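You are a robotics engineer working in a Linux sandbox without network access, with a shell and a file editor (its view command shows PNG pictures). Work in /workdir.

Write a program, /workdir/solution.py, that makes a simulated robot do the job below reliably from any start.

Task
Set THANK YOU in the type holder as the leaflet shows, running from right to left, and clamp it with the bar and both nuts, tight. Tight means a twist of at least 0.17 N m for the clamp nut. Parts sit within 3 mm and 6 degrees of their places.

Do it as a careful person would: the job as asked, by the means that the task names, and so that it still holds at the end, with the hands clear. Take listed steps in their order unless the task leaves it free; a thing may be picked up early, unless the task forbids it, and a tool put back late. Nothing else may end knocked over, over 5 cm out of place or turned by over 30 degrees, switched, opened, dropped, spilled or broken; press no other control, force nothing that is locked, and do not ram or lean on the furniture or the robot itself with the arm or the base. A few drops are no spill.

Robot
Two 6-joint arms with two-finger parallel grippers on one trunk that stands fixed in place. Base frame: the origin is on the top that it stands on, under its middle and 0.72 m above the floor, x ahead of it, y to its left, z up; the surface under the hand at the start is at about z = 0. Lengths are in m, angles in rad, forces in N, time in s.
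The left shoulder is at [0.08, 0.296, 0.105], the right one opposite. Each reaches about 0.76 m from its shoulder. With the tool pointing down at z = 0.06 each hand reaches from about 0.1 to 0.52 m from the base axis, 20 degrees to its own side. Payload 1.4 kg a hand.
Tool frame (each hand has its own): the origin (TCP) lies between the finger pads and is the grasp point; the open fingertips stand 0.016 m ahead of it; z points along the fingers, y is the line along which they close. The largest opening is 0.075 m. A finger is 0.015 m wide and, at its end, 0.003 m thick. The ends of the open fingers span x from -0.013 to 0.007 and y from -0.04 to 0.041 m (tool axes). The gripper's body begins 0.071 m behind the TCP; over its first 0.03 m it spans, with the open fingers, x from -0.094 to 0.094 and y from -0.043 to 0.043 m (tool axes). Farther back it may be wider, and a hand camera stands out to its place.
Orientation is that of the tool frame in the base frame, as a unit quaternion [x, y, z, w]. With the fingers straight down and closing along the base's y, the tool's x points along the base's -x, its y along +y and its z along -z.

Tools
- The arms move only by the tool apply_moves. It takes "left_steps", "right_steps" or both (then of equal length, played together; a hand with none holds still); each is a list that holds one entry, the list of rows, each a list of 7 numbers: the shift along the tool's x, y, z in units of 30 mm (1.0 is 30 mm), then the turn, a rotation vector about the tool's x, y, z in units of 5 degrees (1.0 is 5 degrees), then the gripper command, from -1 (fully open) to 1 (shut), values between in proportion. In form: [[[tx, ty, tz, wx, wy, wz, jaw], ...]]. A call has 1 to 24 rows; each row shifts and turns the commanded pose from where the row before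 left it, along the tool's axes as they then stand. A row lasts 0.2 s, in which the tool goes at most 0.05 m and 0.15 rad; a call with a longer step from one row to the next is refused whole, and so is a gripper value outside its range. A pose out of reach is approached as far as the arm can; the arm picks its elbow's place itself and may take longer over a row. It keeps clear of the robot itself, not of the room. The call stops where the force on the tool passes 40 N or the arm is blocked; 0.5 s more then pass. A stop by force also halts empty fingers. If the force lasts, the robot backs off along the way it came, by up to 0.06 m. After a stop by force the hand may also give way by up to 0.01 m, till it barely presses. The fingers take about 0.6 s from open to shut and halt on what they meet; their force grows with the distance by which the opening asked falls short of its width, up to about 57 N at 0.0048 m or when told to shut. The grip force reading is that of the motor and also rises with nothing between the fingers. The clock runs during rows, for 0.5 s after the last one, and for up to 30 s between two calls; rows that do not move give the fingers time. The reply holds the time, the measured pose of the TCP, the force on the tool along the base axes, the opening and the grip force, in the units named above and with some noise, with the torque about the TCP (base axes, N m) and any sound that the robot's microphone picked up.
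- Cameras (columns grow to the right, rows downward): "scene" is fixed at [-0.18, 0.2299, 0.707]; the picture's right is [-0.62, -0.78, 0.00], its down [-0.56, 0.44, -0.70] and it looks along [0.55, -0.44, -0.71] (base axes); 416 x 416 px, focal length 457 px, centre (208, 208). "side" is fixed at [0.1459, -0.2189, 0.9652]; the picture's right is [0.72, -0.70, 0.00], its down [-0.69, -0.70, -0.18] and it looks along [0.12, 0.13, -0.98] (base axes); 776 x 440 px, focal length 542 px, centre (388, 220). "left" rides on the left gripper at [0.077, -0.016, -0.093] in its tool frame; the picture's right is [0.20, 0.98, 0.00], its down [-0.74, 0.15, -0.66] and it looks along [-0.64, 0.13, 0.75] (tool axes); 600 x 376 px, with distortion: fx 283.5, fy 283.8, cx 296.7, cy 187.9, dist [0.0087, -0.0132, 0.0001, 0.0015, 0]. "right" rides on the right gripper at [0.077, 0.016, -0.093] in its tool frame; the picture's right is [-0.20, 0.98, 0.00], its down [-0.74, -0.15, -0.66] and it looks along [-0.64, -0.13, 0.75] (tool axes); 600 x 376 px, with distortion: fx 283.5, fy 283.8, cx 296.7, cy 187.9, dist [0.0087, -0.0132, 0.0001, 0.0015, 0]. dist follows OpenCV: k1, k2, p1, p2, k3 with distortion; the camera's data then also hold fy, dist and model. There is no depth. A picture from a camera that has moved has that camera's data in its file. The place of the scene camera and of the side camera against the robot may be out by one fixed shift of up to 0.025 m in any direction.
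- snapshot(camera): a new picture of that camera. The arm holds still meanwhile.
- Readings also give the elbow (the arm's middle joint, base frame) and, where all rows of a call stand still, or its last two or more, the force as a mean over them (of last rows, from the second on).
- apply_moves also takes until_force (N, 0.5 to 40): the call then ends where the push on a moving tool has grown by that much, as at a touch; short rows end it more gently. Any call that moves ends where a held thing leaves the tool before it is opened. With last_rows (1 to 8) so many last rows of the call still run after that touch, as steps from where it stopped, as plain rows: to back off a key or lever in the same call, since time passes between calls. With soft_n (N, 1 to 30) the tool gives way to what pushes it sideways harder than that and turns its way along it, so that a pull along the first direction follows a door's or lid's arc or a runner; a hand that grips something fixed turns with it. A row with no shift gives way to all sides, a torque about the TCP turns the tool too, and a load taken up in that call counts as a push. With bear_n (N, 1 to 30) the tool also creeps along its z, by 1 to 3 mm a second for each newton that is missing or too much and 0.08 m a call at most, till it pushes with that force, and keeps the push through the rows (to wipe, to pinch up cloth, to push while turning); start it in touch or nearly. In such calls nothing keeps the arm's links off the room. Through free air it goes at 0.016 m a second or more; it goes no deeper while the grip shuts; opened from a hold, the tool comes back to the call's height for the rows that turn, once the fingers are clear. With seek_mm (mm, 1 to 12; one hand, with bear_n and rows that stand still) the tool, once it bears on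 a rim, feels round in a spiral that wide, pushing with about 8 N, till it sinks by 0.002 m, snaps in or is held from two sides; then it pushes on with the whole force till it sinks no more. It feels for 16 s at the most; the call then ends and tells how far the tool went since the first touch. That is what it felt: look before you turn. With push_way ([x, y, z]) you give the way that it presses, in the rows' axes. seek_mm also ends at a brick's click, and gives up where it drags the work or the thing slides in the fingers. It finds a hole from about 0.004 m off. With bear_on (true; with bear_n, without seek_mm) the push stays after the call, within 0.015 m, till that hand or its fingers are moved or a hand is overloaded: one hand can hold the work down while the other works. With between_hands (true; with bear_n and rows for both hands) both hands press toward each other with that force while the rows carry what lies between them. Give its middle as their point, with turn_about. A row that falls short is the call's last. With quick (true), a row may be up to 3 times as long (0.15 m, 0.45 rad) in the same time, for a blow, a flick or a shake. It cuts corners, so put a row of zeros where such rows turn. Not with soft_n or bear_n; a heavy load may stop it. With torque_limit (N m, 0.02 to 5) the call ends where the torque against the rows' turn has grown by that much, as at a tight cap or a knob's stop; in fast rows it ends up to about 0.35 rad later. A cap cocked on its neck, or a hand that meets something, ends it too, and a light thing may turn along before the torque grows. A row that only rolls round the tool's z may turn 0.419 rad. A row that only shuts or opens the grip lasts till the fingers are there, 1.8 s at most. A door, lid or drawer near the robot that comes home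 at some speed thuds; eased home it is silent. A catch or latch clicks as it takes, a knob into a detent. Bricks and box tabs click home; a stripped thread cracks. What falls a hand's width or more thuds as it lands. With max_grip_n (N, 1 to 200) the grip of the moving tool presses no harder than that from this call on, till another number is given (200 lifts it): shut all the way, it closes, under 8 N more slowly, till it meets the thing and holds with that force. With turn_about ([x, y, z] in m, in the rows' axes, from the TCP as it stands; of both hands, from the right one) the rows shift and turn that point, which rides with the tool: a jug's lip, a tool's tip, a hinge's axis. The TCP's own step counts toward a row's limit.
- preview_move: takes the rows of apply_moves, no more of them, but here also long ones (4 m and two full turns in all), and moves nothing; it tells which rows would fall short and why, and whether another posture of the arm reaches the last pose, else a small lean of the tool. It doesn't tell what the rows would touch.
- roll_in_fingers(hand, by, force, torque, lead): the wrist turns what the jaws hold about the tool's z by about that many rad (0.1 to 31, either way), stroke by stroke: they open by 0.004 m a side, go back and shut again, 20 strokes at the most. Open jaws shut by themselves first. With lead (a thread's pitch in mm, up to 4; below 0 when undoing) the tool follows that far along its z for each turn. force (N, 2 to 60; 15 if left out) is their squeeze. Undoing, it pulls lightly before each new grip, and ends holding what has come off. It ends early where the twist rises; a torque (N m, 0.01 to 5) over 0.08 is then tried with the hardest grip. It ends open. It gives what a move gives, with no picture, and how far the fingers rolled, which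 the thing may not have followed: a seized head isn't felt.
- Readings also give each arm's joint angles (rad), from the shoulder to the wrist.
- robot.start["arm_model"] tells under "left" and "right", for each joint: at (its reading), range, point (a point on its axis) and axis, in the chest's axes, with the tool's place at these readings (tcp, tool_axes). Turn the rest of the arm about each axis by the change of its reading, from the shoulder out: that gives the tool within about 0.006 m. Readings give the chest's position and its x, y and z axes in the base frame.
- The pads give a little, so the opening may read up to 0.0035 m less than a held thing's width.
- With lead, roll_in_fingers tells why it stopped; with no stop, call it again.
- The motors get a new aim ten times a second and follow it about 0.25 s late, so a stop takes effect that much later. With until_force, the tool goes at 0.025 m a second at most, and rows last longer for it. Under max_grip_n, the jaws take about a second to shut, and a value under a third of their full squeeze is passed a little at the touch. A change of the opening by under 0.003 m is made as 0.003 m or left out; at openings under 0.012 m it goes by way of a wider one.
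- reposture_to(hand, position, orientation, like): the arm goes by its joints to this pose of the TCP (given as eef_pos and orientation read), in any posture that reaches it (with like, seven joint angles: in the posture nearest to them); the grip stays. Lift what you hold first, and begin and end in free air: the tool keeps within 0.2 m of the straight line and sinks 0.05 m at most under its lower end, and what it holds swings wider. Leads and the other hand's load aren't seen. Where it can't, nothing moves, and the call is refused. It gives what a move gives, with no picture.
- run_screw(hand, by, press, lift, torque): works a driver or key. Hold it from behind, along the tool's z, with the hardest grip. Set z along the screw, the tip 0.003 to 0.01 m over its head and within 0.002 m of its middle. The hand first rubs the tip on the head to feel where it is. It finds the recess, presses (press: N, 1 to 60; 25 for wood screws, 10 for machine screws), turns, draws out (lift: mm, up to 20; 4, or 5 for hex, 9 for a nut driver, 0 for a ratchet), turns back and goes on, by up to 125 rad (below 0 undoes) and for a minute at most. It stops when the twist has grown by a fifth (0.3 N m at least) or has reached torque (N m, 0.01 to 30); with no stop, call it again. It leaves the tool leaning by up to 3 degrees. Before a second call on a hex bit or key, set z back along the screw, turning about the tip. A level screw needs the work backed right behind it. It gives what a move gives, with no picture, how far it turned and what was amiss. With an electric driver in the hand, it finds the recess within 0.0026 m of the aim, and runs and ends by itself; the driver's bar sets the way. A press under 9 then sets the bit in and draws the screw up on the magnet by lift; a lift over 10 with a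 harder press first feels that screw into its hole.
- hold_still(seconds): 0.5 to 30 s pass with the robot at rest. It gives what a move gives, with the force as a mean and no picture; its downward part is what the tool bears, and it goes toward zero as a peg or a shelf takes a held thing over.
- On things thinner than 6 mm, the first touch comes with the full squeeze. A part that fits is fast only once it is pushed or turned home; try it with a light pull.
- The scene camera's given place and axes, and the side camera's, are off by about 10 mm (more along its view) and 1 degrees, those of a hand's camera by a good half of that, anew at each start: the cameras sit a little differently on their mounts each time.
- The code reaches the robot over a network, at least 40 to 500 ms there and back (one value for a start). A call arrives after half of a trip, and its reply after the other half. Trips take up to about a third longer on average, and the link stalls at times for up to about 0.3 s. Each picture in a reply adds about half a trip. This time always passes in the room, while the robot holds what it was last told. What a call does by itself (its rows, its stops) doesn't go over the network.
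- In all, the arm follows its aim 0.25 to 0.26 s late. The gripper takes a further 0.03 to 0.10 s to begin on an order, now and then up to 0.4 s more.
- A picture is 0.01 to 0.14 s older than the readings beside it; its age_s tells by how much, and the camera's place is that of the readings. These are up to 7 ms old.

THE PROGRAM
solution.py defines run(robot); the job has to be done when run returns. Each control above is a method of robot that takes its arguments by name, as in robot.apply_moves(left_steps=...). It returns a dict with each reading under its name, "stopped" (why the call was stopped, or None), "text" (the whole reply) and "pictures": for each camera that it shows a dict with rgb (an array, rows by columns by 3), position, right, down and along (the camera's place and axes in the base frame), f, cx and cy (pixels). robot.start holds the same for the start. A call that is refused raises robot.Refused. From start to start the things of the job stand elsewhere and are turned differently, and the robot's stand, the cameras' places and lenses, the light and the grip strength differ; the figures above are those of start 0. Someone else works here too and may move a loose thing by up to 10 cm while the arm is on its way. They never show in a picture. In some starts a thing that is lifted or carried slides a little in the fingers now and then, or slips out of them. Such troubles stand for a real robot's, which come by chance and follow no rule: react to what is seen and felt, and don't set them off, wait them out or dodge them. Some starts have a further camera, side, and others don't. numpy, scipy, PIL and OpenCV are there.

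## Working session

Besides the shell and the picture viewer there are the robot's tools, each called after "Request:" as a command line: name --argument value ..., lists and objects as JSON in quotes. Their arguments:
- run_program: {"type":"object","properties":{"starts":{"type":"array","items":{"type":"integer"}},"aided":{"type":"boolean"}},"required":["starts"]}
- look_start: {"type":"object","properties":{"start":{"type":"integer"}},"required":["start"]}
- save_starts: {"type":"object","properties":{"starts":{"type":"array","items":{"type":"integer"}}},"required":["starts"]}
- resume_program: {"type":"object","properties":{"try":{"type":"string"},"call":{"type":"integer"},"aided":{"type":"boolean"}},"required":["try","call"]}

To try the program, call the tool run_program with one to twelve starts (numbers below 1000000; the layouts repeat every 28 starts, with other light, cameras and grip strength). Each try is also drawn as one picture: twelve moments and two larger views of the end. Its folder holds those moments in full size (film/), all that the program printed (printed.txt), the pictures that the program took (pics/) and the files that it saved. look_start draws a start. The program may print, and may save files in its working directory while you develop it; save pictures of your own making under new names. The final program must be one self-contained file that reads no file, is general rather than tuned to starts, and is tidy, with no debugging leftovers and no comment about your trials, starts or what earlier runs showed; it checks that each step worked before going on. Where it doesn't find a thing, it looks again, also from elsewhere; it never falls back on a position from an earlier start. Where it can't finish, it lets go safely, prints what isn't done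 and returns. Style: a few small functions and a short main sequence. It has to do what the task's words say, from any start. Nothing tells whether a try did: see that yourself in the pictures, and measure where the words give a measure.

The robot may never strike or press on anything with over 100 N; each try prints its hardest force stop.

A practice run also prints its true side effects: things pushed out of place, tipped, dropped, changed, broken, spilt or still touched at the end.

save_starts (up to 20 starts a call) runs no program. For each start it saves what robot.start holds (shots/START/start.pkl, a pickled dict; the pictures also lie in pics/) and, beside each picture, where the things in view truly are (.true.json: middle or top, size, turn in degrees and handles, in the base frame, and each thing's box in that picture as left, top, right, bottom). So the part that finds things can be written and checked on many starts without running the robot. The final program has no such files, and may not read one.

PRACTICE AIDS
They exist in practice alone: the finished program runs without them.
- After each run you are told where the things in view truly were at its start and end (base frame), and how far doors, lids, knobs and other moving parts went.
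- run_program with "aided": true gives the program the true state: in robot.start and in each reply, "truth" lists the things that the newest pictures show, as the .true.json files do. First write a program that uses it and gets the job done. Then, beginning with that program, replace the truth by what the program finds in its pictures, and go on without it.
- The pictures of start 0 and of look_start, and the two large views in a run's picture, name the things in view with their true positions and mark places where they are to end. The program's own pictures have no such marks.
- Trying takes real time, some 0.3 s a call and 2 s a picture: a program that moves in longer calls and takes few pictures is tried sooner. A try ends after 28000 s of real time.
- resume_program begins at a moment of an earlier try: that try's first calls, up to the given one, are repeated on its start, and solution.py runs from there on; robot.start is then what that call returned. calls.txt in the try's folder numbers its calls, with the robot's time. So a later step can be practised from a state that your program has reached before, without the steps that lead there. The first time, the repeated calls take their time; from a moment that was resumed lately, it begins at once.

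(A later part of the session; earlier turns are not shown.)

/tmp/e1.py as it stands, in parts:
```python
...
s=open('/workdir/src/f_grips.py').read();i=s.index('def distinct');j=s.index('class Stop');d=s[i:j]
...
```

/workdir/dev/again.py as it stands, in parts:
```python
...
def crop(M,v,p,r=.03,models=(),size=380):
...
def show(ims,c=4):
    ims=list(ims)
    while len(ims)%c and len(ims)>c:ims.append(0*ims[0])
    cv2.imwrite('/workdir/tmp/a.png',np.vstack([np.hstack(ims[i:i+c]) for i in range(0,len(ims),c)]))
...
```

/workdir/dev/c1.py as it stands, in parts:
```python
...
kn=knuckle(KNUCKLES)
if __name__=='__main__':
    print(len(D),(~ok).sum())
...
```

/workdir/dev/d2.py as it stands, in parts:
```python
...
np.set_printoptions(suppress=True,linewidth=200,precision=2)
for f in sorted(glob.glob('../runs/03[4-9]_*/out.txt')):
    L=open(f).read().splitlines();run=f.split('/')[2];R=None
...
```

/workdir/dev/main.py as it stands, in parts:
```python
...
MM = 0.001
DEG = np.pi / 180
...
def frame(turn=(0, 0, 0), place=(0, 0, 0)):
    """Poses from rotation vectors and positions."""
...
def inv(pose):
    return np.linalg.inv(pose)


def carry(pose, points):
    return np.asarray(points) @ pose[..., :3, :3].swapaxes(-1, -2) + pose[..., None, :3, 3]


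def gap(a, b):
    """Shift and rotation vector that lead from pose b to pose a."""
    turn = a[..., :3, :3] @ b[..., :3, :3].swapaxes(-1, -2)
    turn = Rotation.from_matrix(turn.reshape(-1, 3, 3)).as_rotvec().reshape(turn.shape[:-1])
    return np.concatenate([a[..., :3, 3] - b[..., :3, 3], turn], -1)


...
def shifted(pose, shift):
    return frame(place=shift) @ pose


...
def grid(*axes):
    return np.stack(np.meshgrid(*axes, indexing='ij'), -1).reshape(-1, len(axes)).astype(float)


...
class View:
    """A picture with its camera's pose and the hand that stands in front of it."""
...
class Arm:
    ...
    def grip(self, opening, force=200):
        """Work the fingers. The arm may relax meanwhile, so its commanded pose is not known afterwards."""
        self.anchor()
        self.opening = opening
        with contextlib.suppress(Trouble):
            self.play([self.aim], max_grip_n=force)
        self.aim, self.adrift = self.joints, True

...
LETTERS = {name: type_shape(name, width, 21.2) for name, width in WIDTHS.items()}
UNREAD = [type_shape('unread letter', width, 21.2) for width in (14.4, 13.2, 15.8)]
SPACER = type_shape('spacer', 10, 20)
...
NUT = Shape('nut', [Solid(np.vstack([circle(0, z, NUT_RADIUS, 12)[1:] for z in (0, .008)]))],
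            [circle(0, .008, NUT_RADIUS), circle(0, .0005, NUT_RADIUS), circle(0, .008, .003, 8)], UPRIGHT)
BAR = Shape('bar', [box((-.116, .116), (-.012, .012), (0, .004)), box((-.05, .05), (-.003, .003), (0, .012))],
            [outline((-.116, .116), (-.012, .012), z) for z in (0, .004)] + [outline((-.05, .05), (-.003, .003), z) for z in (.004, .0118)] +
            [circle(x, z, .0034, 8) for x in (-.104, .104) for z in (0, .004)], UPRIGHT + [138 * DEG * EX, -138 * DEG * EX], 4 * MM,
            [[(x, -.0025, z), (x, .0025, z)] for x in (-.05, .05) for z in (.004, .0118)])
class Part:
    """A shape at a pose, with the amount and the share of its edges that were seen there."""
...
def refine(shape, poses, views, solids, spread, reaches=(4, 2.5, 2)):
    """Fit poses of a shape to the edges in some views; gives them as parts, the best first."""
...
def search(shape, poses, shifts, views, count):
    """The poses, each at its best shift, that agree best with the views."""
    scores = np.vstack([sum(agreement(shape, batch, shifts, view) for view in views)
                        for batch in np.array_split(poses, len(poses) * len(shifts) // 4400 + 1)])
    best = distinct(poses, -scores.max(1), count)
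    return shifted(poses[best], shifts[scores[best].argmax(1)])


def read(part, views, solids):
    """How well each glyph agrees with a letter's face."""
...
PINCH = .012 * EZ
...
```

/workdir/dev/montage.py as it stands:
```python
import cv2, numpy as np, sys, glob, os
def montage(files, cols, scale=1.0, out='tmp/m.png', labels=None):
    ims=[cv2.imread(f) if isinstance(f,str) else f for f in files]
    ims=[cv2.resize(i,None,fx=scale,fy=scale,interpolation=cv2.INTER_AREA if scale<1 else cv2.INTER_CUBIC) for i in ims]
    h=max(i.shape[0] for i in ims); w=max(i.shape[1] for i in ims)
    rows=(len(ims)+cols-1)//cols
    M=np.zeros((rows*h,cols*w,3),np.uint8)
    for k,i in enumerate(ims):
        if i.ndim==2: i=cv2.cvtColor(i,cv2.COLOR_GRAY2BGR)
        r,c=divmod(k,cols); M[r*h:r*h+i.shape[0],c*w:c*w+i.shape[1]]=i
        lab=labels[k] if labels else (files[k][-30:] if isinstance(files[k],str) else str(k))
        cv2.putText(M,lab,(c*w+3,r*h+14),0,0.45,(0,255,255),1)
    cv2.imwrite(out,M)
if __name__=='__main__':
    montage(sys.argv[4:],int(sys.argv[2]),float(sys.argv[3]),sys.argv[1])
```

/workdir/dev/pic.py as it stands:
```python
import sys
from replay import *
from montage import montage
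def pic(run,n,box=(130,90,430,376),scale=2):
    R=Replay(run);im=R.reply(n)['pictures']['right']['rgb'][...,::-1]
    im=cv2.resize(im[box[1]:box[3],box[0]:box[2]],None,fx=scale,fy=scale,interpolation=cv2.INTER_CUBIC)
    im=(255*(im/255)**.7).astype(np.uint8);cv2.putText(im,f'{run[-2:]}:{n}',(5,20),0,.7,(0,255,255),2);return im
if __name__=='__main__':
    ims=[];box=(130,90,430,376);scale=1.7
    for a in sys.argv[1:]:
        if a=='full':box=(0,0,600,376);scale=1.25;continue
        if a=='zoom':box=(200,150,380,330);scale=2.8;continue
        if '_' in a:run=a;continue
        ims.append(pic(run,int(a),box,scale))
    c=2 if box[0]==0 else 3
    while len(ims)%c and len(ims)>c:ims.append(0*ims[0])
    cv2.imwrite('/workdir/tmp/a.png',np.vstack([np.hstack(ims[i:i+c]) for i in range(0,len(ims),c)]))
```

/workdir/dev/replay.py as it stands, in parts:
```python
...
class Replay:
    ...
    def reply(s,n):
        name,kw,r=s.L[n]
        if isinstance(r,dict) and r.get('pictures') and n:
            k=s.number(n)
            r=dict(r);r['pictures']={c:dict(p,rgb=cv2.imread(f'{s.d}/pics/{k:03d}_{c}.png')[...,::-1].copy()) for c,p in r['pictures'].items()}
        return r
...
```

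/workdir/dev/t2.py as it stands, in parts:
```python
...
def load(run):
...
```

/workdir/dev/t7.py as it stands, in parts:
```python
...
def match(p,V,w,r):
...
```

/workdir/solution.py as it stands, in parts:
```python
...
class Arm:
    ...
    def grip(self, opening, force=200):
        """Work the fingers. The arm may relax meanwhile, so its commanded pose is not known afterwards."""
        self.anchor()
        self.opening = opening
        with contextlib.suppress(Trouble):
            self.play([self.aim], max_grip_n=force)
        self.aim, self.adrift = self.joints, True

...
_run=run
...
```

```bash
cd /workdir; grep -h -c MOVED runs/03[4-9]_*/out.txt | tr '\n' ' '; echo; grep MOVED runs/03[4-9]_*/out.txt | sed 's/runs.//;s/.out.txt//' | cut -c1-130; python3 - <<'E'
import glob,re,collections
for f in sorted(glob.glob('runs/03[4-9]_*/out.txt')):
    d=[(int(a),int(b)) for a,b in re.findall(r'hold bar \[.*\] (-?\d+) (-?\d+)',open(f).read())]
    if d:print(f[5:17],' '.join(f'{a}+{b-a}' for a,b in d))
E
```

```text
0 1 0 1 0 1 0 2 0 0 1 1 3 0 1 0 0 0 1 5 0 1 0 0 1 0 0 3 2 3 1 0 
034_start68:[613] hold spacer [3.04 0.21 0.26 0.67 0.77 1.13] -3 26 0.86 0.0166 MOVED
034_start72:[702] hold spacer [ 2.31 -0.35 -2.89  0.29  4.67  1.34] 6 13 0.65 0.0171 MOVED
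034_start81:[357] hold N [-1.48 -0.47  2.96  0.53 -6.36  1.4 ] 4 34 0.67 0.017 MOVED
034_start87:[551] hold unread letter [ -2.49  -0.87  11.56  -1.64 -23.19  -1.1 ] -3 3 0.48 0.0153 MOVED
034_start87:[554] hold unread letter [ -6.21  -0.7    6.9   -0.37 -14.1   -0.  ] 2 6 0.55 0.0153 MOVED
036_start105:[854] hold spacer [ 1.25 -0.53  0.46 -0.78 14.41  0.72] 6 13 0.66 0.009 MOVED
036_start111:[1188] hold nut [ 1.16  0.04  2.52 -1.03 11.85  1.06] 3 9 0.57 0.0226 MOVED
036_start115:[133] hold T [-0.74 -0.46  2.64  0.56 -0.93 -0.55] 7 15 0.66 0.0124 MOVED
036_start115:[210] hold H [ 1.54 -0.12  3.85 -0.18  3.92  0.61] -3 27 0.66 0.017 MOVED
036_start115:[513] hold unread letter [ 2.91  0.7   0.18  0.31  0.49 -0.36] 2 13 0.66 0.0128 MOVED
036_start95:[632] hold bar [-0.27  0.04  6.21 -1.61 -1.17  0.34] -23 -1 0.35 0.0055 MOVED
038_start113:[462] hold Y [ 0.26  0.58 -2.82 -0.41  0.56  1.73] 16 27 0.75 0.0171 MOVED
038_start116:[124] hold spacer [ 0.7   0.06  2.99 -0.43  1.12  1.05] -2 20 0.75 0.0185 MOVED
038_start116:[1007] hold bar [-3.46 -0.27  0.18 -0.37  0.44  0.08] -17 -17 0.23 0.0 MOVED
038_start116:[1035] hold bar [-0.74 -1.28 -5.79  1.97 -4.15 -0.09] -12 16 0.57 0.0 MOVED
038_start116:[1157] hold bar [ -4.7    0.77   7.43  -1.31 -21.77   0.7 ] -19 -18 0.23 0.0 MOVED
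038_start116:[1188] hold bar [ -5.85   0.46 -12.06   0.09 -26.84   0.04] -37 -16 0.21 0.0 MOVED
038_start127:[792] hold bar [-0.01  0.01  3.47 -0.53 -0.26  0.1 ] 33 66 0.86 0.0054 MOVED
038_start139:[636] hold spacer [-1.52 -0.23 -6.69 -0.62 -9.14  0.93] 0 9 0.73 0.0171 MOVED
039_start148:[131] hold T [-1.11 -0.48  3.05 -0.09 -0.42  0.39] 14 26 0.77 0.0172 MOVED
039_start148:[607] hold bar [-0.8   0.47  1.85 -0.6  -1.62 -0.02] -23 -6 0.29 0.0054 MOVED
039_start148:[612] hold bar [0.06 0.35 2.65 0.95 0.38 0.57] -19 -3 0.35 0.0054 MOVED
039_start153:[494] hold Y [ 0.7  -0.36  0.96  0.54  4.83  1.78] 11 22 0.6 0.017 MOVED
039_start153:[821] hold nut [ 0.54  0.    0.17 -0.05  4.49  0.07] 9 17 0.74 0.0226 MOVED
039_start157:[508] hold spacer [ -9.81   0.26   0.11   0.99 -29.11   0.49] -10 11 0.58 0.017 MOVED
039_start157:[782] hold spacer [-10.5   -0.21   5.66  -0.52 -30.5    0.25] -1 18 0.68 0.0168 MOVED
039_start157:[982] hold bar [ 3.31  0.41 -0.33 -1.05  0.68 -0.32] 25 39 0.75 0.0055 MOVED
039_start162:[418] hold N [-1.59 -0.25  3.19  0.79 -4.32  0.1 ] 28 48 0.77 0.017 MOVED
034_start65/ 47+0 49+0 49+0
034_start68/ 54+-2 43+3 49+-1 38+10 40+4 46+0 44+4
034_start70/ 61+0 59+2 62+1
034_start72/ 48+2 42+3 48+2
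034_start74/ 60+0 57+0 58+0
034_start81/ 51+4 49+7 43+14
036_start111 48+0 45+0 43+0
036_start115 54+2 49+2 56+1
036_start84/ 55+3 53+3 58+0
036_start95/ -23+22 -4+2 57+0 59+2 60+0
036_start97/ 65+0 55+3 59+0
038_start113 55+0 49+1 49+3 51+2 54+1
038_start116 2+4 2+1 22+3 -17+0 -12+28 -19+1 -37+21
038_start122 54+9 50+7 55+7
038_start127 64+0 33+33 34+13 44+4 42+3 37+3 38+11
038_start128 53+2 44+2 53+0 54+1 54+1
038_start133 55+3 53+2 54+6
038_start139 60+0 58+1 46+7
039_start145 55+0 48+2 53+0
039_start147 56+0 56+1 59+0
039_start148 -23+17 -19+16 47+0 39+0 45+3
039_start153 45+3 40+2 36+3
039_start157 37+11 30+10 38+11 35+12 23+10 28+14 28+9 32+16 27+13 25+11 34+13 34+11 35+12 35+14 35+11 37+11 28+16 34+14 27+11 25+14 38+3
039_start162 62+2 53+2 57+1
039_start163 65+2 54+2 51+1 50+3 57+1
```

```bash
cd /workdir; python3 - <<'E'
import glob,re
for f in sorted(glob.glob('runs/03[6-9]_*/out.txt')):
    L=open(f).read().splitlines()
    for i,l in enumerate(L):
        m=re.search(r'plan (.*?) \d+ [\d.]+ way (\d+)',l)
        if m and int(m[2])>0:
            nx=[x for x in L[i+1:i+40] if re.search('grasp|hold|seat_type|lay_bar|clamp|set_down',x)][:3]
            print(f[5:17],l[:50]);[print('      ',x[:110]) for x in nx]
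E
```

```text
036_start111 [462] plan spacer 144 33.8 way 2 16 17.1 tool z [ 
       [489] grasp 0 18.0 17.0
       [490] hold spacer [-0.85 -0.05 -0.02 -0.04 -0.07  0.07] 6 7 0.56 0.017 
       [492] set_down 0 [-170.   30.   13.] [-0. -1.  0.] [ 0.   -0.01 -1.  ]
036_start99/ [601] plan spacer 36 15.8 way 7 16 10.9 tool z [ 0
       [799] seat_type: there is no way to a pose
       [928] seat_type: right hand out of reach, approached as far as the arm can
       [1137] seat_type: there is no way to a pose
036_start99/ [811] plan spacer 36 22.9 way 11 16 17.7 tool z [-
       [928] seat_type: right hand out of reach, approached as far as the arm can
       [1137] seat_type: there is no way to a pose
       [1349] seat_type: there is no way to a pose
036_start99/ [941] plan spacer 36 29.4 way 11 16 24.2 tool z [-
       [1137] seat_type: there is no way to a pose
       [1349] seat_type: there is no way to a pose
       [1511] seat_type: right hand out of reach, approached as far as the arm can
036_start99/ [1149] plan spacer 36 39.4 way 11 16 34.2 tool z [
       [1349] seat_type: there is no way to a pose
       [1511] seat_type: right hand out of reach, approached as far as the arm can
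       [1785] seat_type: right hand out of reach, approached as far as the arm can
036_start99/ [1361] plan spacer 36 45.8 way 11 16 40.6 tool z [
       [1511] seat_type: right hand out of reach, approached as far as the arm can
       [1785] seat_type: right hand out of reach, approached as far as the arm can
       [1885] seat_type: right hand out of reach, approached as far as the arm can
036_start99/ [1527] plan spacer 36 53.6 way 11 16 48.4 tool z [
       [1785] seat_type: right hand out of reach, approached as far as the arm can
       [1885] seat_type: right hand out of reach, approached as far as the arm can
       [2197] seat_type: right hand out of reach, approached as far as the arm can
036_start99/ [1801] plan spacer 36 59.1 way 11 16 53.9 tool z [
       [1885] seat_type: right hand out of reach, approached as far as the arm can
       [2197] seat_type: right hand out of reach, approached as far as the arm can
036_start99/ [1901] plan spacer 36 65.9 way 11 16 60.8 tool z [
       [2197] seat_type: right hand out of reach, approached as far as the arm can
038_start127 [691] plan spacer 36 15.6 way 7 16 10.7 tool z [ 0
       [706] grasp 1 10.0 9.2
       [707] hold spacer [ 0.36 -0.01 -0.01  0.09 -0.81 -0.02] 14 16 0.63 0.0092 
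       [710] set_down 0 [-170.    0.    8.] [0. 0. 1.] [-0.   -0.15 -0.99]
038_start139 [604] plan spacer 144 45.3 way 7 16 28.7 tool z [ 
       [635] grasp 0 18.0 17.1
       [636] hold spacer [-1.52 -0.23 -6.69 -0.62 -9.14  0.93] 0 9 0.73 0.0171 MOVED
       [639] set_down 0 [-111.34   95.     13.  ] [-0.87 -0.5   0.  ] [-0.13 -0.09 -0.99]
039_start157 [496] plan spacer 12 10.4 way 8 12 9.8 tool z [-0.
       [507] grasp 0 18.0 17.0
       [508] hold spacer [ -9.81   0.26   0.11   0.99 -29.11   0.49] -10 11 0.58 0.017 MOVED
       [512] hold spacer [ 0.01 -0.29  0.01  0.07 -0.06  0.16] 9 15 0.51 0.017 
039_start157 [887] plan bar 2 8.4 way 5 16 8.4 tool z [ 0.01  0
       [902] grasp 0 6.0 5.5
       [903] hold bar [ 0.47 -0.12  0.    0.46  0.14  0.15] 37 48 0.7 0.0055 
       [908] hold bar [-0.02  0.21 -0.01 -0.18  0.26 -0.19] 30 40 0.63 0.0055 
```

```bash
cd /workdir; awk -F'[][]' '$2>=754 && $2<873' runs/039_start157/out.txt | grep -v miss | cut -c1-150; cd dev; python3 pic.py 039_start157 502 508 516 782 892 903
```

```text
[754] sight U [-0.57  0.04 -0.08  0.16 -0.08 -1.05] 37 0.75 0.62
[754] CHECKPOINT 10 call 754 t 1458.1
[765] examine True spacer spacer [-219.98   77.49   18.01] 0 102 0.81 3
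[765] plan spacer 0 0.7 way 0 1 0.2 tool z [ 0.  0. -1.] [-4.4  2.5 28.5]
[768] sight spacer [-0.04  0.02 -0.08  0.1   0.41 -0.39] 36 0.81 0.82
[770] sight spacer [-0.    0.07 -0.12  0.04  0.14 -0.09] 39 0.83 0.81
[781] grasp 0 18.0 16.8
[782] hold spacer [-10.5   -0.21   5.66  -0.52 -30.5    0.25] -1 18 0.68 0.0168 MOVED
[785] set_down 0 [ 0. 90.  8.] [0. 0. 1.] [ 0.48  0.01 -0.87]
[786] hold spacer [ 0.07 -0.42  0.    0.16  0.19  0.  ] 13 17 0.57 0.0168 
[805] examine False spacer spacer [-10.72  88.68  12.91] 90 18 0.46 3
[805] examine True None spacer [-12.58  88.75  12.88] 90 70 0.74 3
[805] plan spacer 48 12.6 way 0 2 4.4 tool z [ 0.58 -0.01 -0.81] [14.11  2.5  25.35]
[809] sight spacer [-0.17  0.35  0.03  0.35  0.27  0.71] 25 0.74 0.7
[812] sight spacer [ 0.03  0.06  0.01  0.46 -0.01 -0.28] 19 0.68 0.71
[816] grasp 0 18.0 16.8
[817] hold spacer [ 1.56  0.04  0.05  0.15 -0.36  0.19] 18 18 0.7 0.0168 
[820] set_down 0 [-118.   90.    9.] [-0.2   0.    0.98] [-0.67 -0.   -0.74]
[821] hold spacer [-0.19  0.   -0.    0.08 -0.01  0.21] 25 25 0.83 0.0168 
[841] examine True spacer spacer [-116.89   91.29   17.94] 0 104 0.82 3
[841] plan spacer 0 0.7 way 0 1 0.2 tool z [-0.  0. -1.] [-4.4  2.5 28.5]
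[845] sight spacer [-0.1   0.15 -0.13  0.2   0.32 -0.25] 37 0.82 0.82
[847] sight spacer [-0.1   0.1  -0.12  0.18  0.14 -0.  ] 35 0.78 0.78
[854] grasp 0 18.0 16.8
[855] hold spacer [ 0.79 -0.06 -0.    0.12  0.51  0.07] 28 30 0.78 0.0168 
[858] hold spacer [ 0.02 -0.21  0.01  0.42  0.32  0.1 ] 32 32 0.83 0.0168 
[860] hold spacer [ 0.03  0.21  0.01 -0.04  0.07 -0.02] 29 30 0.78 0.0168 
[861]  step (2, 3, 3, 12) [-1.76 -0.44  1.5   0.27  0.86  0.23] [1.3 5.8 2. ]
[862]  step (1, 3, -4, 12) [-2.34  1.29  0.08  0.04  0.72  0.4 ] [0.1 0.8 3.2]
[863]  step (1, -7, -5, 10) [-2.1   6.5   3.91  2.01  0.63  0.49] [3.9 7.6 1.2]
[864]  step (1, -7, -6, -2) [-1.98  5.28 -0.75  1.28  0.66  0.49] [-5.  -3.8 -3.1]
[865]  step (1, -4, -9, -1) [-1.91  3.7   1.4   1.07  0.63  0.53] [3.4 7.1 1.1]
[866]  step (3, 0, -8) [-3.59 -0.67  0.04  0.05  0.62  0.54] [1.1 6.4 0.9]
[867]  step (0, 0, -11) [-1.19  0.15  0.82  0.23  0.56  0.54] [0.6 0.8 2.7]
[872] sight spacer [ 0.15 -0.12 -0.06  0.    0.02  0.23] 7 0.53 0.77
[872] CHECKPOINT 11 call 872 t 1712.1
```

View /workdir/tmp/a.png

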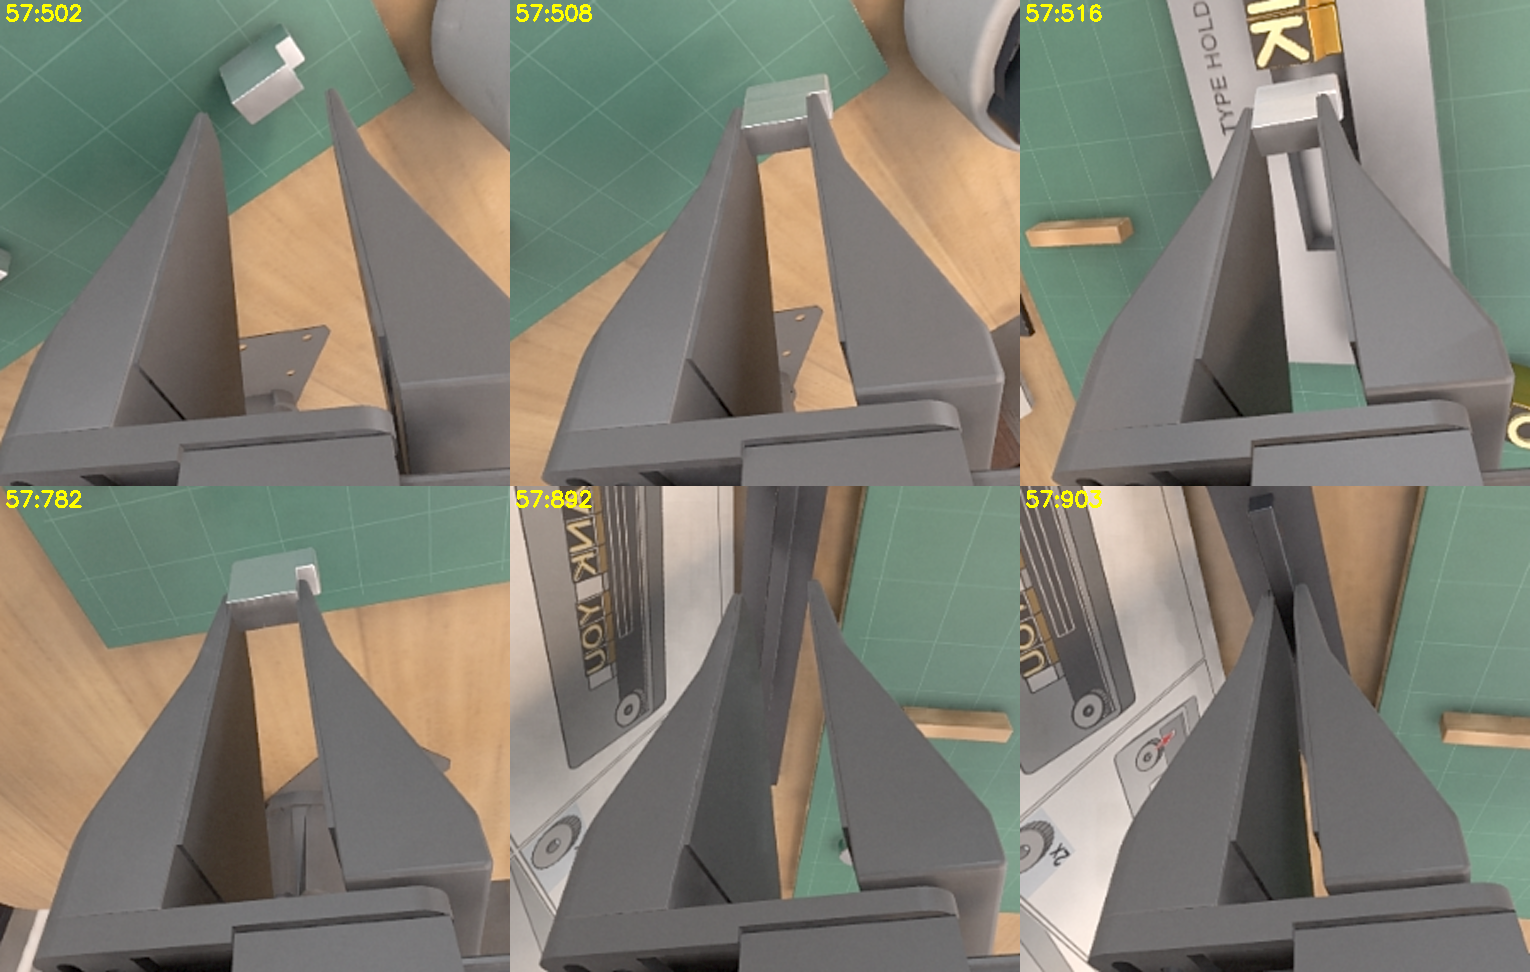

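```bash
cd /workdir/dev; cat > holds.py <<'E'
"""python3 holds.py RUN..: replays a run and saves every check_hold's input -> tmp/holds_RUN.pkl"""
from again import *
def collect(run):
    R=Replay(run);M=types.ModuleType('sol');sys.modules['sol']=M
    exec(compile(open(R.d+'/solution.py').read(),'solution.py','exec'),M.__dict__);cv2.setNumThreads(1)
    H=[];ch=M.check_hold
    def check(b):
        e=dict(n=R.n+1,shape=b.held.shape.name,width=b.held.shape.__dict__.get('width'),grip=b.grip.copy(),mount=b.arm.mount,opening=b.arm.width,by=sys._getframe(1).f_code.co_name);H.append(e)
        ch(b);e['after']=b.grip.copy();e['tool']=b.arm.tool
    M.check_hold=check;M.checkpoint=lambda *a:None
    with contextlib.suppress(End),contextlib.redirect_stdout(io.StringIO()):M._run(R)
    pickle.dump(H,open(f'/workdir/tmp/holds_{run}.pkl','wb'));print(run,len(H),R.n,len(R.L))
for r in sys.argv[1:]:collect(r)
E
export OMP_NUM_THREADS=1
(python3 holds.py 039_start157 039_start148 038_start127 036_start115 039_start162 038_start122 > ../tmp/h1.txt 2>&1 &)
(python3 holds.py 038_start113 034_start81 034_start68 034_start72 039_start153 038_start139 > ../tmp/h2.txt 2>&1 &)
sleep 570; cat ../tmp/h1.txt ../tmp/h2.txt
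```

```text
(no output)
```

```bash
cd /workdir/dev; ls -la ../tmp/holds_*; cat > d4.py <<'E'
from again import *
import main as M
from main import *
SH={s.name:s for s in [*LETTERS.values(),UNREAD[0],SPACER,NUT,BAR]}
def case(run,e,R={}):
    if run not in R:R[run]=Replay(run)
    v=View(R[run].reply(e['n'])['pictures']['right'],e['opening']);v.pose=v.mount=e['mount'];v.call=e['n']
    shape=SH[e['shape']]
    if shape in UNREAD: shape=min(UNREAD,key=lambda s:abs(s.width-e['width']))
    return v,shape,inv(e['grip'])
if __name__=='__main__':
    run=sys.argv[1];H={e['n']:e for e in pickle.load(open(f'../tmp/holds_{run}.pkl','rb'))};ims=[]
    for n in map(int,sys.argv[2:]):
        v,shape,pose=case(run,H[n])
        ims+=[crop(M,v,PINCH,.03,[]),crop(M,v,PINCH,.03,[Part(shape,pose)]),crop(M,v,PINCH,.03,[Part(shape,inv(H[n]['after']))])]
        best=[]
        for pitch in range(-30,31,10):
            steps=grid(np.arange(-6,7,1.5),[0],range(-4,9,2),[0],[pitch],[0])*np.repeat([MM,DEG],3)
            p=refine(shape,frame(steps[:,3:],steps[:,:3]+PINCH)@shifted(pose,-PINCH),[v],[],MM*np.array([.8,.3,1,10,60,10]),(3,2))[0]
            d=p.pose@inv(pose);print(n,pitch,(carry(d,PINCH[None])[0]-PINCH)*1000,gap(p.pose,pose)[3:]/DEG,round(p.score),round(p.support,2));best.append(p)
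        ims.append(crop(M,v,PINCH,.03,[best[3]]))
    show(ims)
E
OMP_NUM_THREADS=1 python3 d4.py 039_start157 508 782
```

```text
-rw-r--r-- 1 agent agent 28968 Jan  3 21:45 ../tmp/holds_034_start81.pkl
-rw-r--r-- 1 agent agent 33155 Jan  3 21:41 ../tmp/holds_038_start113.pkl
-rw-r--r-- 1 agent agent 41076 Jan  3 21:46 ../tmp/holds_039_start157.pkl
508 -30 [1.24 0.19 2.14] [  0.05 -36.86   0.22] 22 0.76
508 -20 [-5.11 -0.04  5.8 ] [ -0.12 -25.15   0.17] 11 0.55
508 -10 [-4.1   0.29 -4.43] [-0.09 -7.6   0.23] 24 0.82
508 0 [-5.52  0.22 -2.77] [-0.07 -5.09  0.23] 24 0.82
508 10 [-5.39  0.39 -5.05] [-0.14  1.01  0.3 ] 18 0.69
508 20 [-5.99  0.43 -1.25] [-0.1  14.04  0.23] 6 0.45
508 30 [-6.19  0.25  8.17] [-0.08 29.16  0.11] 1 0.36
782 -30 [ 5.9   0.02 -4.35] [ -0.03 -30.64   0.16] 21 0.68
782 -20 [ 4.21 -0.04 -0.92] [ -0.04 -20.54   0.01] 12 0.53
782 -10 [-3.93 -0.05 -3.52] [-0.04 -1.7   0.11] 27 0.77
782 0 [-3.39  0.02 -4.47] [-0.13 -1.1   0.11] 28 0.78
782 10 [-4.79  0.04 -4.4 ] [-0.23  5.81  0.13] 20 0.64
782 20 [-5.42 -0.01 -0.63] [-0.28 17.03  0.15] 18 0.61
782 30 [-6.41  0.27 -4.65] [-0.06 29.78  0.2 ] 15 0.59
```

View /workdir/tmp/a.png

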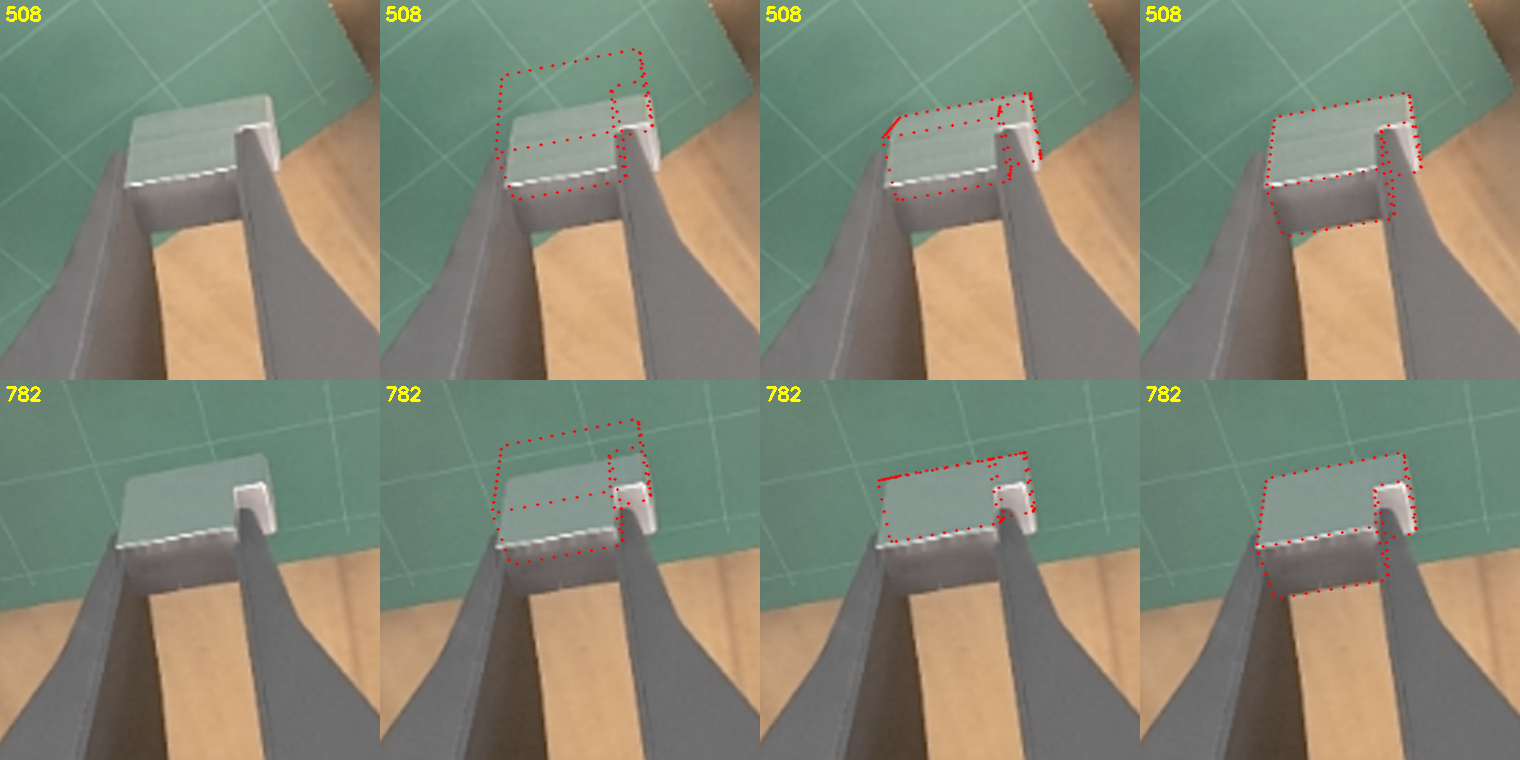

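```bash
cd /workdir; awk -F'[][]' '($2>=765 && $2<783)||($2>=496 && $2<509)||($2>=887 && $2<904)' runs/039_start157/out.txt | cut -c1-150; cd dev; python3 - <<'E'
from replay import *
R=Replay('039_start157')
for n in [*range(499,509),*range(767,783)]:
    name,kw,r=R.L[n]
    if 'right_eef_pos' in r:print(n,name,np.array(r['right_eef_pos'])*1000,np.degrees(np.delete(r['right_joint angles'],2)),r['right_ft_force'],r['right_gripper_width'])
    else:print(n,name)
E
python3 pic.py 039_start157 zoom 768 770 782 500 502 508
```

```text
[496] examine True spacer spacer [-220.05  -42.47   18.03] 0 95 0.78 3
[496] plan spacer 12 10.4 way 8 12 9.8 tool z [-0.15 -0.25 -0.96] [-2.65  5.54 28.48]
[500] sight spacer [-0.23 -0.07 -0.12  0.06  0.38  0.23] 37 0.81 0.74
[501]   miss [0.14 0.5  0.03 0.11 0.04 0.03]
[502] sight spacer [ 0.05  0.03 -0.11  0.13  0.37 -0.06] 37 0.8 0.79
[503]   miss [ 0.72  1.06 -0.13  0.02 -0.26 -0.19]
[504]   miss [ 0.07  0.82 -0.19  0.07 -0.22 -0.07]
[507] grasp 0 18.0 17.0
[508] hold spacer [ -9.81   0.26   0.11   0.99 -29.11   0.49] -10 11 0.58 0.017 MOVED
[765] examine True spacer spacer [-219.98   77.49   18.01] 0 102 0.81 3
[765] plan spacer 0 0.7 way 0 1 0.2 tool z [ 0.  0. -1.] [-4.4  2.5 28.5]
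[768] sight spacer [-0.04  0.02 -0.08  0.1   0.41 -0.39] 36 0.81 0.82
[769]   miss [ 0.53 -0.31 -2.12 -0.19 -0.27  0.17]
[770] sight spacer [-0.    0.07 -0.12  0.04  0.14 -0.09] 39 0.83 0.81
[771]   miss [-0.41  0.55  2.34  0.12  0.01 -0.07]
[772]   miss [-0.64  0.92  1.54  0.22  0.08 -0.07]
[773]   miss [ 0.53 -0.56 -1.82 -0.11 -0.15 -0.06]
[774]   miss [ 1.97 -1.19 -0.99 -0.37 -0.33 -0.17]
[775]   miss [ 1.49 -0.57 -0.94 -0.52  0.05  0.32]
[776]   miss [ 0.6   0.36  1.81 -0.25  0.24  0.11]
[777]   miss [-1.08  1.2   1.28 -0.05  0.72 -0.11]
[778]   miss [-0.37  0.29 -1.4  -0.24  0.59 -0.16]
[781] grasp 0 18.0 16.8
[782] hold spacer [-10.5   -0.21   5.66  -0.52 -30.5    0.25] -1 18 0.68 0.0168 MOVED
[887] inspect bar [-0.48 -0.06  0.45 -0.33 -0.49 -0.17] 463 0.82
[887] plan bar 2 8.4 way 5 16 8.4 tool z [ 0.01  0.01 -1.  ] [20. -0. 23.]
[892] sight bar [ 0.52 -0.05 -0.25  0.28  0.26  0.1 ] 76 0.8 0.71
[893]   miss [ 0.73 -0.81 -4.2  -0.68 -0.04 -0.71]
[894]   miss [ 0.51 -1.48 -4.99 -0.74  0.07 -0.58]
[895]   miss [ 0.44 -1.01 -2.66 -0.45  0.08 -0.4 ]
[896]   miss [ 0.39 -0.66 -0.8  -0.22  0.09 -0.29]
[897] sight bar [-0.26  0.77 -0.01 -0.38  0.28  0.04] 61 0.83 0.66
[898]   miss [-1.17 -0.24  1.75  0.08  0.31  0.36]
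[899]   miss [-0.55 -0.46 -0.64  0.04  0.14  0.25]
[902] grasp 0 6.0 5.5
[903] hold bar [ 0.47 -0.12  0.    0.46  0.14  0.15] 37 48 0.7 0.0055 
499 apply_moves [90.2 62.3 68.3] [ 81.42  28.59  81.47  69.39  73.22 -34.09] [0.4, 0.5, 3.0] 0.0319
500 snapshot
501 apply_moves [90.5 58.4 50. ] [ 81.02  28.82  85.6   65.6   72.59 -33.98] [-0.2, 0.9, 2.3] 0.0319
502 snapshot
503 apply_moves [85.3 56.5 38. ] [ 81.59  28.82  88.41  62.68  72.48 -33.4 ] [3.0, 8.2, 0.7] 0.0319
504 apply_moves [84.7 56.5 37.8] [ 81.7   28.82  88.41  62.62  72.48 -33.4 ] [2.4, 7.3, 0.4] 0.0319
505 apply_moves [83.5 56.3 41.6] [ 81.7   28.19  88.41  62.91  72.08 -33.29] [1.3, 3.5, 1.0] 0.017
506 reposture_to [83.8 55.8 41.5] [ 81.59  28.3   88.41  63.03  72.08 -33.4 ] [-0.4, -0.3, 0.6] 0.017
507 apply_moves [84.4 55.8 66.8] [ 81.59  27.62  83.48  68.98  72.19 -33.4 ] [0.8, 0.0, -3.8] 0.017
508 snapshot
767 apply_moves [164.5 140.8  67.6] [ 80.67  42.91  58.21  72.59  88.81 -53.11] [3.2, 12.4, 2.6] 0.0281
768 snapshot
769 apply_moves [167.  141.9  52.8] [ 80.21  42.28  62.51  68.12  88.41 -53.4 ] [1.1, 12.4, 1.7] 0.0281
770 snapshot
771 apply_moves [170.8 141.7  44.4] [ 79.81  42.28  64.4   65.89  88.41 -53.11] [0.8, 11.2, 2.0] 0.0281
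772 apply_moves [170.7 142.   43.5] [ 79.81  42.28  64.57  65.6   88.41 -53.11] [2.0, 11.5, 1.9] 0.0281
773 apply_moves [170.3 140.3  40.5] [ 79.81  42.28  65.37  65.2   88.41 -53.11] [1.5, 12.0, 1.9] 0.0281
774 apply_moves [170.5 138.7  41.9] [ 79.7   42.28  65.09  65.89  88.41 -53.11] [0.1, -1.5, -3.7] 0.0281
775 apply_moves [170.7 139.5  42.3] [ 79.58  42.23  64.97  65.89  88.01 -53.8 ] [-0.9, -0.5, -3.6] 0.0281
776 apply_moves [170.5 140.8  44.6] [ 79.7   42.28  64.4   66.18  88.01 -53.51] [-0.6, -1.6, -3.5] 0.0281
777 apply_moves [170.1 142.9  43.6] [ 79.7   42.28  64.57  65.49  87.72 -53.29] [2.8, 11.3, 2.1] 0.0281
778 apply_moves [170.  141.9  41.1] [ 79.7   42.28  65.2   65.09  87.72 -53.23] [2.9, 10.7, 0.3] 0.0281
779 apply_moves [171.5 146.4  48.9] [ 79.58  41.42  64.97  64.29  87.89 -53.  ] [0.2, 7.0, 1.9] 0.0168
780 reposture_to [171.6 146.4  48.5] [ 79.58  41.42  65.09  64.29  88.01 -53.11] [-1.3, -3.2, -0.9] 0.0168
781 apply_moves [172.4 144.4  78. ] [ 79.53  41.2   58.73  71.1   88.01 -53.23] [-2.2, -9.2, -4.3] 0.0168
782 snapshot
```

View /workdir/tmp/a.png

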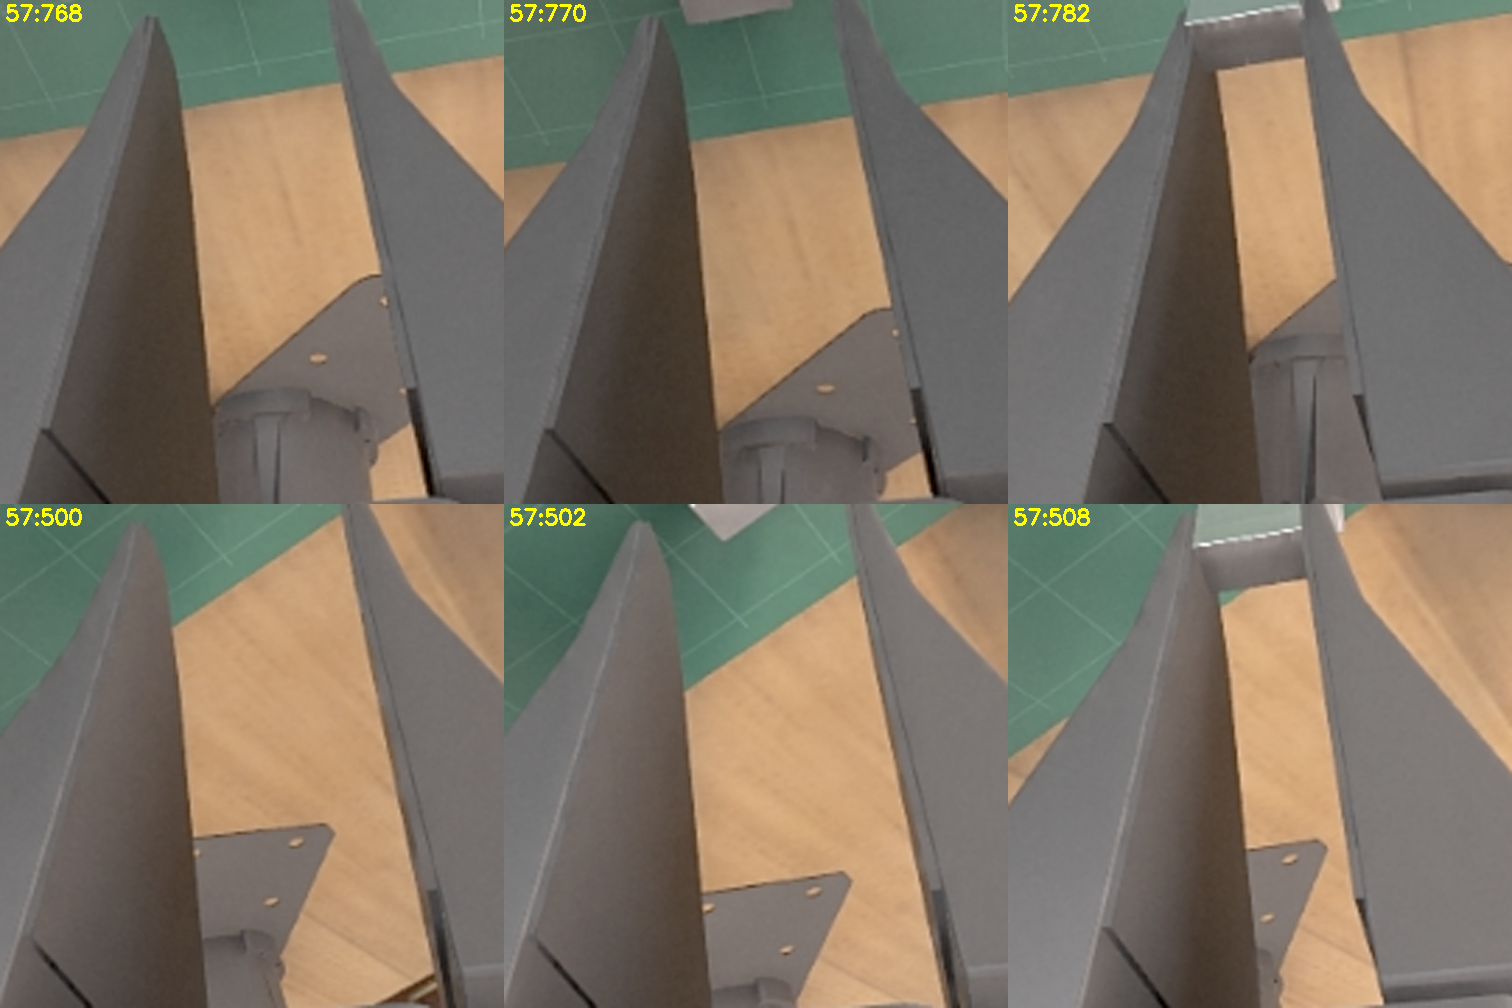

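```bash
cd /workdir/dev; cat > d5.py <<'E'
from again import *
from main import *
import glob,re
rows=[]
for f in sorted(glob.glob('../runs/03[4-9]_*/out.txt')):
    L=open(f).read().splitlines();run=f.split('/')[2];R=Replay(run)
    for i,l in enumerate(L):
        if '] grasp' in l and 'hold' in L[i+1]:
            n=int(re.match(r'\[(\d+)',l)[1])
            k=max(j for j in range(n-5,n) if 'max_grip_n' in R.L[j][1])
            b=[R.L[j][2] for j in range(k-3,k) if 'right_eef_pos' in R.L[j][2]][-1];a=R.L[k][2]
            Q=Rotation.from_quat(b['right_orientation']);d=Q.inv().apply(np.subtract(a['right_eef_pos'],b['right_eef_pos']))*1000
            dq=np.degrees(np.delete(np.subtract(a['right_joint angles'],b['right_joint angles']),2))
            h=np.array(re.search(r'hold .*?\[(.*)\]',L[i+1])[1].split(),float)
            rows.append((d[0]+.72*d[2],h[0]+.72*h[2]))
            if np.linalg.norm(d)>1.6:print(run,k,L[i+1].split()[2],d,dq,'apparent %.2f corr %.2f'%rows[-1],round(a['time_s']-b['time_s'],1),L[i+1][-6:],a['stopped'])
rows=np.array(rows);print(len(rows));s=(abs(rows[:,0])<3)&(abs(rows[:,1])<3);print(np.polyfit(*rows[s].T,1),rows[s].std(0),(rows[s,1]-rows[s,0]).std())
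E
OMP_NUM_THREADS=1 timeout 500 python3 d5.py | cut -c1-170; python3 - <<'E'
from replay import *
R=Replay('039_start157')
print(R.L[779][1]);print(R.L[779][2]['text'][:1500])
E
```

```text
036_start105 192 T [-1.22 -2.41 -0.71] [ 0.   -0.17  0.   -0.63  0.11  0.  ] apparent -1.73 corr -1.17 1.8 .0169  None
036_start111 138 spacer [-0.01 -2.79 -1.  ] [ 0.    0.29 -0.8   0.   -0.4   0.  ] apparent -0.73 corr 0.22 1.7 .0167  None
036_start111 487 spacer [-2.47  0.34  0.49] [-0.06  0.    0.   -0.46  0.29 -0.11] apparent -2.11 corr -0.86 1.7 0.017  None
036_start111 1182 nut [-0.54  4.02  0.22] [ 0.23  0.    0.06 -0.4  -0.69 -0.11] apparent -0.38 corr -1.07 1.7 .0226  None
036_start84 88 spacer [-1.74 -0.01  0.17] [ 0.    0.    0.11 -0.4   0.   -0.11] apparent -1.61 corr -1.80 1.6 .0091  None
036_start95 629 bar [-0.1  -1.04 -4.73] [ 0.06 -0.11 -0.69  0.63  0.4  -0.23] apparent -3.51 corr 4.20 1.6  MOVED None
038_start128 278 N [-0.2  -0.04 -1.79] [ 0.    0.   -0.4   0.52 -0.06  0.  ] apparent -1.49 corr -1.24 1.6 .0172  None
039_start147 146 T [-1.59 -0.21 -0.77] [ 0.    0.   -0.23  0.    0.11  0.  ] apparent -2.14 corr -2.54 1.7 0.017  None
039_start147 643 nut [-0.94 -2.62  0.27] [0.   0.   0.   0.57 0.   0.06] apparent -0.75 corr -0.61 1.7 .0224  None
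039_start147 851 nut [-0.99 -0.4  -1.93] [ 0.    0.   -0.4   0.29  0.   -0.4 ] apparent -2.38 corr -1.71 1.6 .0222  None
039_start148 604 bar [ 0.27 -1.33 -4.  ] [ 0.11 -0.23 -0.46  0.29  0.52  0.17] apparent -2.60 corr 0.53 1.6  MOVED None
039_start153 1118 nut [-0.23  2.35 -0.04] [ 0.   -0.11  0.23 -0.29 -0.46  0.4 ] apparent -0.26 corr -0.58 1.7 .0224  None
039_start157 505 spacer [-0.94  2.07 -3.28] [ 0.   -0.63  0.    0.29 -0.4   0.11] apparent -3.30 corr -9.73 1.5  MOVED None
039_start157 779 spacer [-3.08 -4.76 -7.15] [-0.11 -0.86 -0.23 -0.8   0.17  0.23] apparent -8.23 corr -6.42 1.8  MOVED None
039_start157 900 bar [  2.13 -14.42  -1.29] [ 0.    0.    0.   -4.01 -0.52  3.21] apparent 1.21 corr 0.47 1.5 .0055  None
039_start162 140 spacer [-0.89 -0.07 -2.66] [ 0.    0.   -0.57  0.46  0.   -0.23] apparent -2.81 corr -2.14 1.6 0.017  None
039_start163 484 O [-1.21 -0.87 -2.13] [ 0.   -0.46 -0.11  0.    0.11  0.4 ] apparent -2.75 corr -2.00 1.8 .0173  None
372
[ 0.54 -0.19] [0.43 0.69] 0.6835696757531468
{'right_steps': [[[-1.5901631863120733e-16, -9.251858538542972e-16, -2.312964634635743e-16, -9.628479090156417e-17, 8.374501887241641e-17, -1.0863952867839253e-16, 1.0], [-1.5901631863120733e-16, -9.251858538542972e-16, -2.312964634635743e-16, -9.628479090156417e-17, 8.374501887241641e-17, -1.0863952867839253e-16, 1.0], [-1.5901631863120733e-16, -9.251858538542972e-16, -2.312964634635743e-16, -9.628479090156417e-17, 8.374501887241641e-17, -1.0863952867839253e-16, 1.0], [-1.5901631863120733e-16, -9.251858538542972e-16, -2.312964634635743e-16, -9.628479090156417e-17, 8.374501887241641e-17, -1.0863952867839253e-16, 1.0]]], 'max_grip_n': 200}
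time_s: 1504.7
left_eef_pos: [0.0713, 0.5108, 0.1623]
left_orientation: [-0.38, 0.918, 0.098, 0.062]
left_ft_force: [0.2, 0.6, 1.3]
left_mean force: [-0.07, 0.15, 0.66]
left_wrist_torque: [0.1, 0.07, 0.0]
left_gripper_width: 0.0749
left_grip_force: 0.1
left_joint angles: [-1.396, -0.3, 0.0, 1.923, 1.288, 1.573, -0.611]
left_elbow: [0.05, 0.243, 0.3568]
right_eef_pos: [0.1715, 0.1464, 0.0489]
right_orientation: [0.913, -0.399, -0.036, -0.074]
right_ft_force: [0.2, 7.0, 1.9]
right_mean force: [0.85, 7.33, 0.97]
right_wrist_torque: [0.04, -0.09, 0.02]
right_gripper_width: 0.0168
right_grip_force: 55.3
right_joint angles: [1.389, 0.723, 0.0, 1.134, 1.122, 1.534, -0.925]
right_elbow: [0.0952, -0.109, 0.303]
right joints allow a turn about the tool's z of: [3.142, -1.047]
chest position: [0.0002, 0.0001, 0.105]
chest axes: [[1.0, 0.0, 0.0], [0.0, 1.0, 0.0], [0.0, 0.0, 1.0]]
```

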